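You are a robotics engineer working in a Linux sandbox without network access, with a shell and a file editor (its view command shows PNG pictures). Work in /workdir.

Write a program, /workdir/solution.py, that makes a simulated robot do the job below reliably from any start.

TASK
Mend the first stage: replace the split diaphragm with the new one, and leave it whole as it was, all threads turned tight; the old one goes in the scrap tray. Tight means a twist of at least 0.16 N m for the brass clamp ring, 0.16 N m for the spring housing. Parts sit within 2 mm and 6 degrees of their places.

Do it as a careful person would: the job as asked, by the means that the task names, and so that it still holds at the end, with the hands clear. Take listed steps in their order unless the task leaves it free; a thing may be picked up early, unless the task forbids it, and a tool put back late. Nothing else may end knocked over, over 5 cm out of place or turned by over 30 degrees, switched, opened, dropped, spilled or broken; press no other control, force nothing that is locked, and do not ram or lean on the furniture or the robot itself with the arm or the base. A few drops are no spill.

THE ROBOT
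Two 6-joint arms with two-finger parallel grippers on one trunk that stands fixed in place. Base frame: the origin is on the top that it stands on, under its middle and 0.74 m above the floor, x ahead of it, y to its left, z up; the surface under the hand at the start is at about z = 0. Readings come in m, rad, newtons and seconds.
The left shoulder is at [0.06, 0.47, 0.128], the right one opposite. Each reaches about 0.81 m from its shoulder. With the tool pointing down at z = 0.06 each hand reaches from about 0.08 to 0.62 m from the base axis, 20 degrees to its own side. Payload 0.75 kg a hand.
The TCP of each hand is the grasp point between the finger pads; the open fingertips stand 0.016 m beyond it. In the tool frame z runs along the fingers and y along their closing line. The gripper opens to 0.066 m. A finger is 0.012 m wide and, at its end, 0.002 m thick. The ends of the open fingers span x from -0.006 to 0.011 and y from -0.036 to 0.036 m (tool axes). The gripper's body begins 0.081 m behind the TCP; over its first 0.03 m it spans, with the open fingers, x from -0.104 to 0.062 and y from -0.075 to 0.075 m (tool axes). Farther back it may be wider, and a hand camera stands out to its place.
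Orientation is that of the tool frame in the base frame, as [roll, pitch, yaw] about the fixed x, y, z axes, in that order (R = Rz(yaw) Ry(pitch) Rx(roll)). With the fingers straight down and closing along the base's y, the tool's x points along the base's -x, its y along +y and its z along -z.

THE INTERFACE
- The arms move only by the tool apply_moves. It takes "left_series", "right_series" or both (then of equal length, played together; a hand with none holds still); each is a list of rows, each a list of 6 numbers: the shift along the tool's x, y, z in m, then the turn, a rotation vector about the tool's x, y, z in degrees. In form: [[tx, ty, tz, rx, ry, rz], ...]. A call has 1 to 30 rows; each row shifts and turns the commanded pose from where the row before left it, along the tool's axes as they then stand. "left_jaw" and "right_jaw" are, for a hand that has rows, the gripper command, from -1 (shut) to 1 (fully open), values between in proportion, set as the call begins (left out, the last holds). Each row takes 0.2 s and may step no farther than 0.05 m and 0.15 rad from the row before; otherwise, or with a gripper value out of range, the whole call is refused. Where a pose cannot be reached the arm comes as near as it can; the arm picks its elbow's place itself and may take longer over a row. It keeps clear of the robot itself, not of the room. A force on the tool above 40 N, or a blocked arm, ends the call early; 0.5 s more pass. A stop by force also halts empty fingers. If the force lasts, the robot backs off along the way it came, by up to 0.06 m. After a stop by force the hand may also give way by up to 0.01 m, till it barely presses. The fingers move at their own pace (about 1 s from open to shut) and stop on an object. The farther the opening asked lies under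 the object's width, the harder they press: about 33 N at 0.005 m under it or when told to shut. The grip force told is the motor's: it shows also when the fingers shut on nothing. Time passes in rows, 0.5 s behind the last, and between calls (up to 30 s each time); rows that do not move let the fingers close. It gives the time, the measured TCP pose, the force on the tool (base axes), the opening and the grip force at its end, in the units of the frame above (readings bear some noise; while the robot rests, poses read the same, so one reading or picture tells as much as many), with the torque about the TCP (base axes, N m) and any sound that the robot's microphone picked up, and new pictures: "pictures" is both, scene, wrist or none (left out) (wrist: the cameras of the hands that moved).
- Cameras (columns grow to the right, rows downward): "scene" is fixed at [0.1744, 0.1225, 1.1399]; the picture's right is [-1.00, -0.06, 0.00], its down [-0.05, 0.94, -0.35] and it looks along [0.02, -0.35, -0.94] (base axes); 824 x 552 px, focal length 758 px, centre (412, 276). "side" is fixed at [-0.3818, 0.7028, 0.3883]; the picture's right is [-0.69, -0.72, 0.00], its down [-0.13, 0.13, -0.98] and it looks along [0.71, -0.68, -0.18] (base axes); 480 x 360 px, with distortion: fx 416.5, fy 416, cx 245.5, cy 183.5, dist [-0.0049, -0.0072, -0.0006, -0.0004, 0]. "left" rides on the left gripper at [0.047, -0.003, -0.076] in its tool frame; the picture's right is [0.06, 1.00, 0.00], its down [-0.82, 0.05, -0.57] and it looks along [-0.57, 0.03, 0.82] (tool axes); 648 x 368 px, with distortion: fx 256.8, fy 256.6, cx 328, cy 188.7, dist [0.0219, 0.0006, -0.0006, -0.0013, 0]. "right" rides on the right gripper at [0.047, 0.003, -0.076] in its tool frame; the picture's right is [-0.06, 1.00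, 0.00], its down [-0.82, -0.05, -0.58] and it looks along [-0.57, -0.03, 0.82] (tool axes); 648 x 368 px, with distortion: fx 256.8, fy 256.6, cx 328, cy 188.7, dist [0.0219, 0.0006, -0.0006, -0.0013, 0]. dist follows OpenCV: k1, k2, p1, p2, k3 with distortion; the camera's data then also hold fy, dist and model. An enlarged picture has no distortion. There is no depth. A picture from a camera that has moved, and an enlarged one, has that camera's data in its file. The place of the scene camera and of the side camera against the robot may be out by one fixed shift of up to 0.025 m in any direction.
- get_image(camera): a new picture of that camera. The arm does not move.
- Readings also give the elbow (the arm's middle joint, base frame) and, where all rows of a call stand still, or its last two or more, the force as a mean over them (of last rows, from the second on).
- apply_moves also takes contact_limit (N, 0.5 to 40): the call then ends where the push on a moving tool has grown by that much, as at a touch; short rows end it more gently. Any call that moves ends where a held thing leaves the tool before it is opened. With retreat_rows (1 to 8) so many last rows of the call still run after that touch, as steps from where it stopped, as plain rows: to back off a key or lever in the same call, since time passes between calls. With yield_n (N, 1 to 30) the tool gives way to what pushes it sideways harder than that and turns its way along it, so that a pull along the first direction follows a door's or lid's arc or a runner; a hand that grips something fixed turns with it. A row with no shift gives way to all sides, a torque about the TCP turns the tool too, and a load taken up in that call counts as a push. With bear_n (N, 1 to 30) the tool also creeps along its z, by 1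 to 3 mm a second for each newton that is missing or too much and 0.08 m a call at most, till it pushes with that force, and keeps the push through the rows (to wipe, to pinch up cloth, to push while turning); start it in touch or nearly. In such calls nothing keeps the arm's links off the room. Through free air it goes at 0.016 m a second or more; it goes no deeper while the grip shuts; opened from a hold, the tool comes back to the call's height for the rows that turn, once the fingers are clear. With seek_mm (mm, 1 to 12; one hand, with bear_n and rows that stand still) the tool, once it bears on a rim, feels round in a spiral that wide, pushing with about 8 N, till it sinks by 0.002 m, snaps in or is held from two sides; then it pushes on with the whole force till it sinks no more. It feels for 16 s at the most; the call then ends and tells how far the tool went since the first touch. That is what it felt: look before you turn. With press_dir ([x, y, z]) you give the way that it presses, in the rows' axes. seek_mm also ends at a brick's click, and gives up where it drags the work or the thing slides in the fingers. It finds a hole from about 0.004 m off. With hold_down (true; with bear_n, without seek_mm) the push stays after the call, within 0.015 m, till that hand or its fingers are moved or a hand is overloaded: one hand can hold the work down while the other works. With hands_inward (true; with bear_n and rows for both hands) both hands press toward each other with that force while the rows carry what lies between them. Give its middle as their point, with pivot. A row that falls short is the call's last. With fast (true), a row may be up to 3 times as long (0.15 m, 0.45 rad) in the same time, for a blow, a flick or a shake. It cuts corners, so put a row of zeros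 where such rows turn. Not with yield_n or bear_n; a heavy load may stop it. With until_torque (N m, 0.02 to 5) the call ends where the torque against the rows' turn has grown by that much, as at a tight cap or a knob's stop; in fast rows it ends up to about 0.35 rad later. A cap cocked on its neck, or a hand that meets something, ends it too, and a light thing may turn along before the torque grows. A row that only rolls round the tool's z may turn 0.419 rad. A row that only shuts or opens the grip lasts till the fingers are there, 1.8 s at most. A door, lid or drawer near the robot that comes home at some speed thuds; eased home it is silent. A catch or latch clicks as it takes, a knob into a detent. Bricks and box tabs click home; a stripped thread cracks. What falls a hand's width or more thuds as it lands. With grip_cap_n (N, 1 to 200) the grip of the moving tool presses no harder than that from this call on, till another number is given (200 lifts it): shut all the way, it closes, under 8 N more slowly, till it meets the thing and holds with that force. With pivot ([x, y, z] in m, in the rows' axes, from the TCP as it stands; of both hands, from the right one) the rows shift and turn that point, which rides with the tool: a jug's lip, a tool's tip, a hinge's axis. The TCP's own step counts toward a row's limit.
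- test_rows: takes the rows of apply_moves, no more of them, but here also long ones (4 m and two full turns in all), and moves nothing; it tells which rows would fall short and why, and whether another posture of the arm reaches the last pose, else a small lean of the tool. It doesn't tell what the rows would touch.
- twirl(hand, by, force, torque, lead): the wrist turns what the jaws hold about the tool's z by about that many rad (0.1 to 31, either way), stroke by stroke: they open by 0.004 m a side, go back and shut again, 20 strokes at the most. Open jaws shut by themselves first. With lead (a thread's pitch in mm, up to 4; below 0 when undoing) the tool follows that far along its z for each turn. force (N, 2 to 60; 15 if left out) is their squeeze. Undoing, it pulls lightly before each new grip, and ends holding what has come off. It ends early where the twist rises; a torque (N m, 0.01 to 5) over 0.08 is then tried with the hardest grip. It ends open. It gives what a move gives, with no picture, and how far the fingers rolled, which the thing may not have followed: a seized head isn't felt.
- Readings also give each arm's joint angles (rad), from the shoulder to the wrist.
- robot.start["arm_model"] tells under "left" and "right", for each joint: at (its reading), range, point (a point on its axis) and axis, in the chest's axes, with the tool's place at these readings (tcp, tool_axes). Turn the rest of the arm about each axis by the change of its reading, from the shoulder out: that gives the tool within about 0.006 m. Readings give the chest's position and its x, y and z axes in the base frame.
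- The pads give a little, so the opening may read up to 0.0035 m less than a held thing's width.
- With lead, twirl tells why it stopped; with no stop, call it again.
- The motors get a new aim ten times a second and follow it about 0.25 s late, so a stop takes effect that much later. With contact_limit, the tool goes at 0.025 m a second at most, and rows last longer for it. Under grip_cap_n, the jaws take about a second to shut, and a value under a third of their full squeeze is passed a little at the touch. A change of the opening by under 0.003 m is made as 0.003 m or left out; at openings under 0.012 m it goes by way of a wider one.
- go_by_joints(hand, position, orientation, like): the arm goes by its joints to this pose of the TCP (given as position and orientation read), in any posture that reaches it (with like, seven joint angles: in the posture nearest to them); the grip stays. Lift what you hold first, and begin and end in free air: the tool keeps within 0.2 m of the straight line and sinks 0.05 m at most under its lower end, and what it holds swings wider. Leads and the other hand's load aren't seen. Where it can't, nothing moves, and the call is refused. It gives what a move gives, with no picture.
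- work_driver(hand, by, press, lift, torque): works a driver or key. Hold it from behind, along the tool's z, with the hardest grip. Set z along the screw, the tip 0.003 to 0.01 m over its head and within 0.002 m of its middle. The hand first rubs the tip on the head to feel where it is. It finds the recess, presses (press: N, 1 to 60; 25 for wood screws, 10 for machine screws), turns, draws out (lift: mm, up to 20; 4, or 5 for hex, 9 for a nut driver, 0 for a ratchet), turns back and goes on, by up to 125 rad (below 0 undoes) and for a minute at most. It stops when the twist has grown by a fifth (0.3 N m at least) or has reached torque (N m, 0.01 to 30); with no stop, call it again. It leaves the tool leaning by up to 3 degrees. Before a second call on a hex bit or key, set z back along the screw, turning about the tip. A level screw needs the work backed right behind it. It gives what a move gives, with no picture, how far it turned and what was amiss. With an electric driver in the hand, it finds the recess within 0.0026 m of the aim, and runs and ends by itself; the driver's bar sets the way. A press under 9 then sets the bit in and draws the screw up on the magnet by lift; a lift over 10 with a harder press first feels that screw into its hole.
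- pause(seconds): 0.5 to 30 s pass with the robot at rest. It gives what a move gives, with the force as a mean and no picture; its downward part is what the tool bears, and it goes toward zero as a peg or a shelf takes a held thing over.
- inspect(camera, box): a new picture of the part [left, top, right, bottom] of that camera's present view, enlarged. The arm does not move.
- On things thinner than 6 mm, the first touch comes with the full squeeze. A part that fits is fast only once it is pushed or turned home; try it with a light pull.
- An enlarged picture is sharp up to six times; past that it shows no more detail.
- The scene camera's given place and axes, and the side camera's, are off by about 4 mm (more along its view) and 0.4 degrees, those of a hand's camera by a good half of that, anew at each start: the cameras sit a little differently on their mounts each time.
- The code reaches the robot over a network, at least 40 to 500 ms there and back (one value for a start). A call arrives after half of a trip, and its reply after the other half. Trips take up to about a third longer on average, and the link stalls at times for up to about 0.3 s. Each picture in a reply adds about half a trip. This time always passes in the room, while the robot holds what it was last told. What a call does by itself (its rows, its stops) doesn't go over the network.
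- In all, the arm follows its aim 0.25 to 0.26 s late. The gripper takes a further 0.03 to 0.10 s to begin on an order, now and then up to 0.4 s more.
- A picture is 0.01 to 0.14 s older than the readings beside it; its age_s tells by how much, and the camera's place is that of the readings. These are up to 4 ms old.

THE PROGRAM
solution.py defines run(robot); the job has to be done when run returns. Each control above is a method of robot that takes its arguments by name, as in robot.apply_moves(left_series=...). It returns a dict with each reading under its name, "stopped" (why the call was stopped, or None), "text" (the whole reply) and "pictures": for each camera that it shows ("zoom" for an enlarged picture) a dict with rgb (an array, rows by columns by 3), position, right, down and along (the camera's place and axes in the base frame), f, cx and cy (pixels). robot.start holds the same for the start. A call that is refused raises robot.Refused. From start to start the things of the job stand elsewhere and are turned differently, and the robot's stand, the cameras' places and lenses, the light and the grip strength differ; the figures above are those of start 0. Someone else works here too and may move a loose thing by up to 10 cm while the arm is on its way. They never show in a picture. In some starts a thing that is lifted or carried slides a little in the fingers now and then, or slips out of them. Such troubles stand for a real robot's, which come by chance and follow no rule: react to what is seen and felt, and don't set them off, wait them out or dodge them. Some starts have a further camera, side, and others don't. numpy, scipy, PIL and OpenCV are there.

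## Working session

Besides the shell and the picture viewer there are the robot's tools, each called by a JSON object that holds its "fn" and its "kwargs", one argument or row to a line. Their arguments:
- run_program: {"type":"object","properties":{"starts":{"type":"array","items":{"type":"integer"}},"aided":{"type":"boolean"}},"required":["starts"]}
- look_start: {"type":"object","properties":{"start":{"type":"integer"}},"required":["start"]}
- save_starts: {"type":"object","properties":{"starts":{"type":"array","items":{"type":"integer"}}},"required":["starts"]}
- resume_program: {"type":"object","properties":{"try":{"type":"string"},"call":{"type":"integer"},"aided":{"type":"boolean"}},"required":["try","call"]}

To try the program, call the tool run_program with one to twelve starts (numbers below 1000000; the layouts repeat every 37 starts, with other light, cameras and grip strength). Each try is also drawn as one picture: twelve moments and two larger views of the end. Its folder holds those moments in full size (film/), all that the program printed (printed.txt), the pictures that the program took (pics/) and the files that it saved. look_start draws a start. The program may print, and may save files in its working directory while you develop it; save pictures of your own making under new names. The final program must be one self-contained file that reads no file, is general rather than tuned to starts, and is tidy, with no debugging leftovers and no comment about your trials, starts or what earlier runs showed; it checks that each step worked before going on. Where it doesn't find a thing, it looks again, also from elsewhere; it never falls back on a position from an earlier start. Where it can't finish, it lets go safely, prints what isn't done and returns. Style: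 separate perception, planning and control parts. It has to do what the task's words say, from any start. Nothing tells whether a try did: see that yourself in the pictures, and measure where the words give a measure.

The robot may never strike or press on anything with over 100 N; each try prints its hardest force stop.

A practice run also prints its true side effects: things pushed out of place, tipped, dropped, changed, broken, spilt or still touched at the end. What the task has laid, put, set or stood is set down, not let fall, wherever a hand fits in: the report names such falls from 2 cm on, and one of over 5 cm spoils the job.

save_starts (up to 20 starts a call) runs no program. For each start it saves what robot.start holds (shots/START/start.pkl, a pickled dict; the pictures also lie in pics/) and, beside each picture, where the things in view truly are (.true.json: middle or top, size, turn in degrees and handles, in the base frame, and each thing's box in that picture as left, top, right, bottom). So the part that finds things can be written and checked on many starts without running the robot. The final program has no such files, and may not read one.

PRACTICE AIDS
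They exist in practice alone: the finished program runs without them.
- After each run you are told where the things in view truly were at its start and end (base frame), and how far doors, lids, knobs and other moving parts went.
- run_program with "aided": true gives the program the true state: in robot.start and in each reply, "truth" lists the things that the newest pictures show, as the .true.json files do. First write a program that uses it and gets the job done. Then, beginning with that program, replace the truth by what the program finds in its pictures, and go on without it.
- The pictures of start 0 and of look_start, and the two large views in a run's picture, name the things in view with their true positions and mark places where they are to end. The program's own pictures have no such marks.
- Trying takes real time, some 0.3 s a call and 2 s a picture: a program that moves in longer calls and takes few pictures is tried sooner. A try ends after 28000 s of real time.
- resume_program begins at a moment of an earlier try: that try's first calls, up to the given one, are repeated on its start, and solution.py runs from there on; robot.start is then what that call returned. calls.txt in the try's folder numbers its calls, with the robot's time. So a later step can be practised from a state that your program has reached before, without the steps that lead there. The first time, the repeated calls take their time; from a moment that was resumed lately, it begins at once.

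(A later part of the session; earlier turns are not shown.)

{"fn": "run_program", "kwargs": {
  "starts": [0,1,2,3,4,5,6,7],
  "aided": true
}}

```text
start 0: the program ran to its end; ended at 438 s after 360 calls; force stops 0; side effects: none; picture: runs/032_start0/film.png
truly, at the start (base frame, m): first stage body middle [0.273, -0.318, 0.045], turned -115.0 degrees; new diaphragm middle [0.281, -0.492, 0.023], turned -112.0 degrees; spring housing middle [0.273, -0.318, 0.108], turned -115.0 degrees; reducer scrap top [0.303, -0.118, 0.004], turned -102.0 degrees; orange towel middle [0.248, 0.31, 0.019], its own corners [[0.218, 0.262, 0.003], [0.162, 0.346, 0.003], [0.197, 0.359, 0.04], [0.371, 0.225, 0.003]], 36% lying open; first stage leaflet middle [0.485, -0.27, 0.133], turned -87.0 degrees; new part board middle [0.278, -0.49, 0.009], turned -112.0 degrees
truly, at the end (base frame, m): first stage body middle [0.272, -0.318, 0.045], turned -114.0 degrees; new diaphragm middle [0.281, -0.492, 0.023], turned -112.0 degrees; main spring middle [0.272, -0.318, 0.116], turned -114.0 degrees; red spring guide middle [0.272, -0.318, 0.131], turned -114.0 degrees; brass clamp ring middle [0.272, -0.318, 0.091], turned -114.0 degrees; spring housing middle [0.172, -0.225, 0.023], turned -139.0 degrees; reducer scrap top [0.303, -0.118, 0.004], turned -102.0 degrees; scrap tray middle [0.303, -0.118, 0.011], turned -102.0 degrees; orange towel middle [0.248, 0.31, 0.019], its own corners [[0.218, 0.262, 0.003], [0.162, 0.346, 0.003], [0.197, 0.359, 0.04], [0.371, 0.225, 0.003]], 36% lying open; first stage leaflet middle [0.485, -0.27, 0.133], turned -87.0 degrees

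start 1: the program ran to its end; ended at 516 s after 421 calls; force stops 0; side effects: none; picture: runs/032_start1/film.png
truly, at the start (base frame, m): first stage body middle [0.291, -0.348, 0.045], turned -81.0 degrees; new diaphragm middle [0.314, -0.532, 0.023], turned -89.0 degrees; spring housing middle [0.291, -0.348, 0.108], turned -81.0 degrees; reducer scrap top [0.319, -0.114, 0.004], turned -79.0 degrees; first stage leaflet middle [0.508, -0.288, 0.133], turned -93.0 degrees; orange towel middle [0.247, 0.31, 0.019], its own corners [[0.218, 0.262, 0.003], [0.162, 0.346, 0.003], [0.197, 0.359, 0.04], [0.371, 0.226, 0.003]], 36% lying open; scrap tray middle [0.319, -0.114, 0.011], turned -79.0 degrees; new part board middle [0.31, -0.532, 0.009], turned -89.0 degrees
truly, at the end (base frame, m): first stage body middle [0.291, -0.348, 0.045], turned -81.0 degrees; new diaphragm middle [0.314, -0.532, 0.023], turned -89.0 degrees; main spring middle [0.291, -0.348, 0.116], turned -81.0 degrees; red spring guide middle [0.291, -0.348, 0.131], turned -81.0 degrees; brass clamp ring middle [0.291, -0.348, 0.091], turned -81.0 degrees; spring housing middle [0.19, -0.088, 0.036], turned 172.0 degrees; reducer scrap top [0.345, -0.119, 0.004], turned -69.0 degrees; scrap tray middle [0.345, -0.119, 0.011], turned -69.0 degrees; orange towel middle [0.247, 0.31, 0.019], its own corners [[0.218, 0.262, 0.003], [0.162, 0.346, 0.003], [0.197, 0.359, 0.04], [0.371, 0.226, 0.003]], 36% lying open; first stage leaflet middle [0.508, -0.288, 0.133], turned -93.0 degrees

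start 2: the program ran to its end; ended at 476 s after 378 calls; force stops 0; side effects: none; picture: runs/032_start2/film.png
truly, at the start (base frame, m): first stage body middle [0.275, -0.31, 0.045], turned -82.0 degrees; new diaphragm middle [0.299, -0.526, 0.023], turned -57.0 degrees; spring housing middle [0.275, -0.31, 0.108], turned -82.0 degrees; reducer scrap top [0.311, -0.133, 0.004], turned -91.0 degrees; orange towel middle [0.248, 0.31, 0.019], its own corners [[0.218, 0.262, 0.003], [0.162, 0.346, 0.003], [0.197, 0.359, 0.04], [0.371, 0.225, 0.003]], 36% lying open; first stage leaflet middle [0.505, -0.304, 0.133], turned -98.0 degrees; scrap tray middle [0.311, -0.133, 0.011], turned -91.0 degrees; new part board middle [0.296, -0.528, 0.009], turned -57.0 degrees
truly, at the end (base frame, m): first stage body middle [0.271, -0.309, 0.045], turned -79.0 degrees; new diaphragm middle [0.299, -0.526, 0.023], turned -57.0 degrees; red spring guide middle [0.271, -0.309, 0.131], turned -79.0 degrees; brass clamp ring middle [0.271, -0.309, 0.091], turned -79.0 degrees; spring housing middle [0.197, -0.078, 0.036], turned 90.0 degrees; reducer scrap top [0.311, -0.133, 0.004], turned -91.0 degrees; scrap tray middle [0.311, -0.133, 0.011], turned -91.0 degrees; orange towel middle [0.248, 0.31, 0.019], its own corners [[0.218, 0.262, 0.003], [0.162, 0.346, 0.003], [0.197, 0.359, 0.04], [0.371, 0.225, 0.003]], 36% lying open; first stage leaflet middle [0.505, -0.304, 0.133], turned -98.0 degrees

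start 3: the program ran to its end; ended at 483 s after 429 calls; force stops 0; side effects: none; picture: runs/032_start3/film.png
truly, at the start (base frame, m): first stage body middle [0.285, -0.335, 0.045], turned -83.0 degrees; new diaphragm middle [0.308, -0.487, 0.023], turned -81.0 degrees; spring housing middle [0.285, -0.335, 0.108], turned -83.0 degrees; reducer scrap top [0.309, -0.126, 0.004], turned -87.0 degrees; first stage leaflet middle [0.506, -0.318, 0.133], turned -85.0 degrees; orange towel middle [0.247, 0.31, 0.019], its own corners [[0.218, 0.262, 0.003], [0.162, 0.346, 0.003], [0.197, 0.359, 0.04], [0.371, 0.226, 0.003]], 36% lying open; new part board middle [0.304, -0.487, 0.009], turned -81.0 degrees; scrap tray middle [0.309, -0.126, 0.011], turned -87.0 degrees
truly, at the end (base frame, m): first stage body middle [0.284, -0.335, 0.045], turned -83.0 degrees; new diaphragm middle [0.308, -0.487, 0.023], turned -81.0 degrees; white thrust ring middle [0.284, -0.335, 0.092], turned -83.0 degrees; black spring pad middle [0.284, -0.335, 0.103], turned -83.0 degrees; main spring middle [0.284, -0.335, 0.116], turned -83.0 degrees; red spring guide middle [0.284, -0.335, 0.131], turned -83.0 degrees; brass clamp ring middle [0.284, -0.335, 0.091], turned -83.0 degrees; spring housing middle [0.152, -0.028, 0.036], turned 136.0 degrees; split diaphragm middle [0.284, -0.335, 0.091], turned -83.0 degrees; reducer scrap top [0.309, -0.126, 0.004], turned -87.0 degrees; scrap tray middle [0.309, -0.126, 0.011], turned -87.0 degrees; first stage leaflet middle [0.506, -0.318, 0.133], turned -85.0 degrees; orange towel middle [0.247, 0.31, 0.019], its own corners [[0.218, 0.262, 0.003], [0.162, 0.346, 0.003], [0.197, 0.359, 0.04], [0.371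, 0.226, 0.003]], 36% lying open; new part board middle [0.304, -0.487, 0.009], turned -81.0 degrees

start 4: the program ran to its end; ended at 504 s after 405 calls; force stops 0; side effects: none; picture: runs/032_start4/film.png
truly, at the start (base frame, m): first stage body middle [0.268, -0.306, 0.045], turned -88.0 degrees; new diaphragm middle [0.317, -0.534, 0.023], turned -112.0 degrees; spring housing middle [0.268, -0.306, 0.108], turned -88.0 degrees; reducer scrap top [0.315, -0.132, 0.004], turned -84.0 degrees; first stage leaflet middle [0.512, -0.342, 0.133], turned -83.0 degrees; orange towel middle [0.247, 0.31, 0.019], its own corners [[0.218, 0.262, 0.003], [0.162, 0.346, 0.003], [0.197, 0.359, 0.04], [0.371, 0.226, 0.003]], 36% lying open; new part board middle [0.313, -0.533, 0.009], turned -112.0 degrees; scrap tray middle [0.315, -0.132, 0.011], turned -84.0 degrees
truly, at the end (base frame, m): first stage body middle [0.267, -0.306, 0.045], turned -87.0 degrees; new diaphragm middle [0.317, -0.534, 0.023], turned -112.0 degrees; white thrust ring middle [0.267, -0.306, 0.092], turned -87.0 degrees; black spring pad middle [0.267, -0.306, 0.103], turned -87.0 degrees; main spring middle [0.267, -0.306, 0.116], turned -87.0 degrees; red spring guide middle [0.267, -0.306, 0.131], turned -87.0 degrees; brass clamp ring middle [0.267, -0.306, 0.091], turned -87.0 degrees; spring housing middle [0.276, -0.209, 0.03], turned 176.0 degrees; reducer scrap top [0.337, -0.107, 0.004], turned -77.0 degrees; scrap tray middle [0.337, -0.107, 0.011], turned -77.0 degrees; orange towel middle [0.247, 0.31, 0.019], its own corners [[0.218, 0.262, 0.003], [0.162, 0.346, 0.003], [0.197, 0.359, 0.04], [0.371, 0.226, 0.003]], 36% lying open; first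 stage leaflet middle [0.512, -0.342, 0.133], turned -83.0 degrees

start 5: the program ran to its end; ended at 629 s after 442 calls; force stops 0; side effects: none; picture: runs/032_start5/film.png
truly, at the start (base frame, m): first stage body middle [0.283, -0.334, 0.045], turned -102.0 degrees; new diaphragm middle [0.271, -0.535, 0.023], turned -109.0 degrees; spring housing middle [0.283, -0.334, 0.108], turned -102.0 degrees; reducer scrap top [0.32, -0.135, 0.004], turned -82.0 degrees; first stage leaflet middle [0.493, -0.335, 0.133], turned -91.0 degrees; orange towel middle [0.247, 0.31, 0.019], its own corners [[0.218, 0.262, 0.003], [0.162, 0.346, 0.003], [0.197, 0.359, 0.04], [0.371, 0.226, 0.003]], 36% lying open; new part board middle [0.268, -0.534, 0.009], turned -109.0 degrees
truly, at the end (base frame, m): first stage body middle [0.283, -0.334, 0.045], turned -102.0 degrees; new diaphragm middle [0.271, -0.535, 0.023], turned -109.0 degrees; white thrust ring middle [0.283, -0.334, 0.092], turned -102.0 degrees; black spring pad middle [0.283, -0.334, 0.103], turned -102.0 degrees; main spring middle [0.283, -0.334, 0.116], turned -102.0 degrees; red spring guide middle [0.283, -0.334, 0.131], turned -102.0 degrees; brass clamp ring middle [0.283, -0.334, 0.091], turned -102.0 degrees; spring housing middle [0.146, -0.015, 0.036], turned 114.0 degrees; reducer scrap top [0.32, -0.135, 0.004], turned -82.0 degrees; scrap tray middle [0.32, -0.135, 0.011], turned -82.0 degrees; first stage leaflet middle [0.493, -0.335, 0.133], turned -91.0 degrees; orange towel middle [0.247, 0.31, 0.019], its own corners [[0.218, 0.262, 0.003], [0.162, 0.346, 0.003], [0.197, 0.359, 0.04], [0.371, 0.226, 0.003]], 36% lying open; new part board middle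 [0.268, -0.534, 0.009], turned -109.0 degrees

start 6: the program ran to its end; ended at 793 s after 571 calls; force stops 0; side effects: none; picture: runs/032_start6/film.png
truly, at the start (base frame, m): first stage body middle [0.278, -0.3, 0.045], turned -110.0 degrees; new diaphragm middle [0.309, -0.493, 0.023], turned -101.0 degrees; spring housing middle [0.278, -0.3, 0.108], turned -110.0 degrees; reducer scrap top [0.303, -0.123, 0.004], turned -87.0 degrees; first stage leaflet middle [0.502, -0.268, 0.133], turned -95.0 degrees; orange towel middle [0.248, 0.31, 0.019], its own corners [[0.218, 0.262, 0.003], [0.162, 0.346, 0.003], [0.197, 0.359, 0.04], [0.371, 0.225, 0.003]], 36% lying open; new part board middle [0.305, -0.492, 0.009], turned -101.0 degrees; scrap tray middle [0.303, -0.123, 0.011], turned -87.0 degrees
truly, at the end (base frame, m): first stage body middle [0.278, -0.3, 0.045], turned -110.0 degrees; new diaphragm middle [0.309, -0.493, 0.023], turned -101.0 degrees; white thrust ring middle [0.278, -0.3, 0.092], turned -110.0 degrees; black spring pad middle [0.278, -0.3, 0.103], turned -110.0 degrees; main spring middle [0.278, -0.3, 0.116], turned -110.0 degrees; red spring guide middle [0.278, -0.3, 0.131], turned -110.0 degrees; brass clamp ring middle [0.278, -0.3, 0.091], turned -110.0 degrees; spring housing middle [0.082, 0.065, 0.023], turned 33.0 degrees; reducer scrap top [0.352, -0.13, 0.004], turned -103.0 degrees; scrap tray middle [0.352, -0.13, 0.011], turned -103.0 degrees; first stage leaflet middle [0.502, -0.268, 0.133], turned -95.0 degrees; orange towel middle [0.248, 0.31, 0.019], its own corners [[0.218, 0.262, 0.003], [0.162, 0.346, 0.003], [0.197, 0.359, 0.04], [0.371, 0.225, 0.003]], 36% lying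 open; new part board middle [0.305, -0.492, 0.009], turned -101.0 degrees

start 7: the program ran to its end; ended at 512 s after 355 calls; force stops 0; side effects: none; picture: runs/032_start7/film.png
truly, at the start (base frame, m): first stage body middle [0.273, -0.298, 0.045], turned -99.0 degrees; new diaphragm middle [0.295, -0.514, 0.023], turned -59.0 degrees; spring housing middle [0.273, -0.298, 0.108], turned -99.0 degrees; reducer scrap top [0.31, -0.14, 0.004], turned -90.0 degrees; first stage leaflet middle [0.483, -0.297, 0.133], turned -95.0 degrees; scrap tray middle [0.31, -0.14, 0.011], turned -90.0 degrees; orange towel middle [0.248, 0.31, 0.019], its own corners [[0.218, 0.262, 0.003], [0.162, 0.346, 0.003], [0.197, 0.359, 0.04], [0.371, 0.225, 0.003]], 36% lying open; new part board middle [0.292, -0.516, 0.009], turned -59.0 degrees
truly, at the end (base frame, m): first stage body middle [0.269, -0.296, 0.045], turned -95.0 degrees; brass clamp ring middle [0.269, -0.296, 0.091], turned -95.0 degrees; spring housing middle [0.244, -0.051, 0.036], turned -91.0 degrees; reducer scrap top [0.337, -0.149, 0.004], turned -87.0 degrees; scrap tray middle [0.337, -0.149, 0.011], turned -87.0 degrees; first stage leaflet middle [0.483, -0.297, 0.133], turned -95.0 degrees; orange towel middle [0.248, 0.31, 0.019], its own corners [[0.218, 0.262, 0.003], [0.162, 0.346, 0.003], [0.197, 0.359, 0.04], [0.371, 0.225, 0.003]], 36% lying open
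```

```bash
cd /workdir && ls && wc -l src/*.py && grep ">> \|Trying to\|Traceback\|!!" runs/032_start*/out.txt | cut -c1-220 | head -120
```

```text
a1.py
a2.py
a3.py
a4.py
dev2.py
devlib.py
drift.py
e1.py
e10.py
e11.py
e2.py
e20.py
e21.py
e22.py
e23.py
e24.py
e25.py
e26.py
e27.py
e28.py
e3.py
e4.py
e5.py
e6.py
e7.py
e8.py
e9.py
ev.py
fails.sh
fin.py
fitstat.py
hy.py
ins.py
lag.py
last.sh
mk.sh
mont.py
moved.py
o.sh
off.py
pics
plot.py
runs
shapes0.py
shots
solution.py
src
src_v1
src_v2
src_v3
src_v4
start0
sub.py
t1.py
t10.py
t11.py
t12.py
t13.py
t14.py
t15.py
t16.py
t17.py
t18.py
t19.py
t2.py
t20.py
t21.py
t22.py
t23.py
t24.py
t25.py
t3.py
t4.py
t5.py
t6.py
t7.py
t8.py
t9.py
vis.py
  100 src/a_geo.py
  500 src/b_see.py
  202 src/c_plan.py
  311 src/d_ctl.py
  468 src/e_job.py
  101 src/z_dev.py
 1682 total
runs/032_start0/out.txt:Trying to topple: it slipped out of the fingers.
runs/032_start0/out.txt:Trying to topple: it was not to be made out between the fingers.
runs/032_start0/out.txt:Trying to topple: it slipped out of the fingers.
runs/032_start0/out.txt:Trying to topple: it was not to be made out between the fingers.
runs/032_start0/out.txt:Trying to topple: it slipped out of the fingers.
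runs/032_start0/out.txt:Trying to topple: it was not to be made out between the fingers.
runs/032_start0/out.txt:>> topple spring housing 85 ([0.173, -0.216, 0.023], 105) -> False 273 ([0.172, -0.225, 0.023], 105)
runs/032_start1/out.txt:!! #81 MOVED scrap tray [0.319, -0.114, 0.011] -79.0 -> [0.332, -0.113, 0.011] -80.0
runs/032_start1/out.txt:!! #82 MOVED scrap tray [0.332, -0.113, 0.011] -80.0 -> [0.345, -0.113, 0.011] -73.0
runs/032_start1/out.txt:!! #112 MOVED scrap tray [0.345, -0.113, 0.011] -73.0 -> [0.344, -0.117, 0.011] -70.0
runs/032_start1/out.txt:Trying to topple: it slipped out of the fingers.
runs/032_start1/out.txt:Trying to topple: it is nowhere to be found within reach.
runs/032_start1/out.txt:Trying to topple: it slipped out of the fingers.
runs/032_start1/out.txt:>> topple spring housing 85 ([0.269, -0.045, 0.023], 105) -> True 158 ([0.189, -0.088, 0.036], 0)
runs/032_start1/out.txt:Trying to topple: it slipped out of the fingers.
runs/032_start1/out.txt:>> topple spring housing 261 ([0.264, -0.003, 0.023], 105) -> True 70 ([0.188, -0.09, 0.036], 0)
runs/032_start1/out.txt:Trying to topple: it slipped out of the fingers.
runs/032_start1/out.txt:>> topple spring housing 350 ([0.233, -0.122, 0.023], 105) -> True 69 ([0.19, -0.088, 0.036], 0)
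runs/032_start2/out.txt:!! #40 MOVED first stage body [0.274, -0.31, 0.045] -81.0 -> [0.271, -0.309, 0.045] -79.0
runs/032_start2/out.txt:Trying to topple: it is nowhere to be found within reach.
runs/032_start2/out.txt:Trying to topple: it is nowhere to be found within reach.
runs/032_start2/out.txt:Trying to topple: it is nowhere to be found within reach.
runs/032_start2/out.txt:Trying to topple: it is nowhere to be found within reach.
runs/032_start2/out.txt:Trying to topple: it is nowhere to be found within reach.
runs/032_start2/out.txt:Trying to topple: it first had to be stood where the upright hand can take it.
runs/032_start2/out.txt:>> topple spring housing 83 ([0.329, -0.001, 0.036], 0) -> False 293 ([0.197, -0.078, 0.036], 0)
runs/032_start3/out.txt:>> shove [ 0.16  -0.029  0.   ] (np.float64(0.14836824204380106), (0.25, 0.0)) (np.float64(1.1950689151305052), (0.25, 0.0))
runs/032_start3/out.txt:Trying to shoved: it is nowhere to be found within reach.
runs/032_start3/out.txt:Trying to shoved: it is nowhere to be found within reach.
runs/032_start3/out.txt:Trying to shoved: it is nowhere to be found within reach.
runs/032_start3/out.txt:Trying to shoved: it is nowhere to be found within reach.
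runs/032_start3/out.txt:Trying to shoved: it is nowhere to be found within reach.
runs/032_start3/out.txt:Trying to shoved: it is nowhere to be found within reach.
runs/032_start3/out.txt:>> shoved spring housing 92 ([0.152, -0.028, 0.036], 0) -> False 335 ([0.152, -0.028, 0.036], 0)
runs/032_start4/out.txt:!! #82 MOVED scrap tray [0.315, -0.132, 0.011] -84.0 -> [0.333, -0.127, 0.011] -70.0
runs/032_start4/out.txt:!! #111 MOVED scrap tray [0.333, -0.126, 0.011] -70.0 -> [0.337, -0.107, 0.011] -77.0
runs/032_start4/out.txt:Trying to topple: it slipped out of the fingers.
runs/032_start4/out.txt:Trying to topple: it is nowhere to be found within reach.
runs/032_start4/out.txt:Trying to topple: it is nowhere to be found within reach.
runs/032_start4/out.txt:Trying to topple: it is nowhere to be found within reach.
runs/032_start4/out.txt:Trying to topple: it is nowhere to be found within reach.
runs/032_start4/out.txt:Trying to topple: it is nowhere to be found within reach.
runs/032_start4/out.txt:>> topple spring housing 86 ([0.275, -0.187, 0.023], 105) -> False 317 ([0.276, -0.209, 0.03], 80)
runs/032_start5/out.txt:>> shove [ 0.151 -0.015  0.   ] (np.float64(0.17318537846720128), (0.25, 0.0)) (np.float64(1.5707963267948966), (0.25, 0.0))
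runs/032_start5/out.txt:Trying to shoved: it is nowhere to be found within reach.
runs/032_start5/out.txt:Trying to shoved: it is nowhere to be found within reach.
runs/032_start5/out.txt:Trying to shoved: it is nowhere to be found within reach.
runs/032_start5/out.txt:Trying to shoved: it is nowhere to be found within reach.
runs/032_start5/out.txt:Trying to shoved: it is nowhere to be found within reach.
runs/032_start5/out.txt:Trying to shoved: it is nowhere to be found within reach.
runs/032_start5/out.txt:>> shoved spring housing 96 ([0.146, -0.015, 0.036], 0) -> False 344 ([0.146, -0.015, 0.036], 0)
runs/032_start6/out.txt:!! #81 MOVED scrap tray [0.303, -0.123, 0.011] -87.0 -> [0.323, -0.13, 0.011] -99.0
runs/032_start6/out.txt:Trying to topple: it is nowhere to be found within reach.
runs/032_start6/out.txt:Trying to topple: it is nowhere to be found within reach.
runs/032_start6/out.txt:Trying to topple: it first had to be stood where the upright hand can take it.
runs/032_start6/out.txt:>> topple spring housing 85 ([0.145, -0.14, 0.023], 105) -> True 173 ([0.213, -0.038, 0.036], 0)
runs/032_start6/out.txt:!! #274 MOVED scrap tray [0.323, -0.13, 0.011] -99.0 -> [0.35, -0.13, 0.011] -102.0
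runs/032_start6/out.txt:Trying to topple: it slipped out of the fingers.
runs/032_start6/out.txt:Trying to topple: it is nowhere to be found within reach.
runs/032_start6/out.txt:Trying to topple: it is nowhere to be found within reach.
runs/032_start6/out.txt:Trying to topple: it is nowhere to be found within reach.
runs/032_start6/out.txt:Trying to topple: it is nowhere to be found within reach.
runs/032_start6/out.txt:Trying to topple: it is nowhere to be found within reach.
runs/032_start6/out.txt:>> topple spring housing 278 ([0.188, -0.234, 0.023], 105) -> False 291 ([0.082, 0.065, 0.023], 105)
runs/032_start7/out.txt:!! #78 MOVED scrap tray [0.31, -0.14, 0.011] -90.0 -> [0.336, -0.149, 0.011] -87.0
runs/032_start7/out.txt:Trying to topple: it first had to be stood where the upright hand can take it.
runs/032_start7/out.txt:>> topple spring housing 82 ([0.116, 0.013, 0.023], 105) -> True 78 ([0.244, -0.053, 0.036], 0)
runs/032_start7/out.txt:Trying to topple: it first had to be stood where the upright hand can take it.
runs/032_start7/out.txt:>> topple spring housing 181 ([0.207, -0.082, 0.023], 105) -> True 76 ([0.247, -0.052, 0.036], 0)
runs/032_start7/out.txt:Trying to topple: it first had to be stood where the upright hand can take it.
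runs/032_start7/out.txt:>> topple spring housing 274 ([0.184, -0.103, 0.023], 105) -> True 79 ([0.244, -0.051, 0.036], 0)
```

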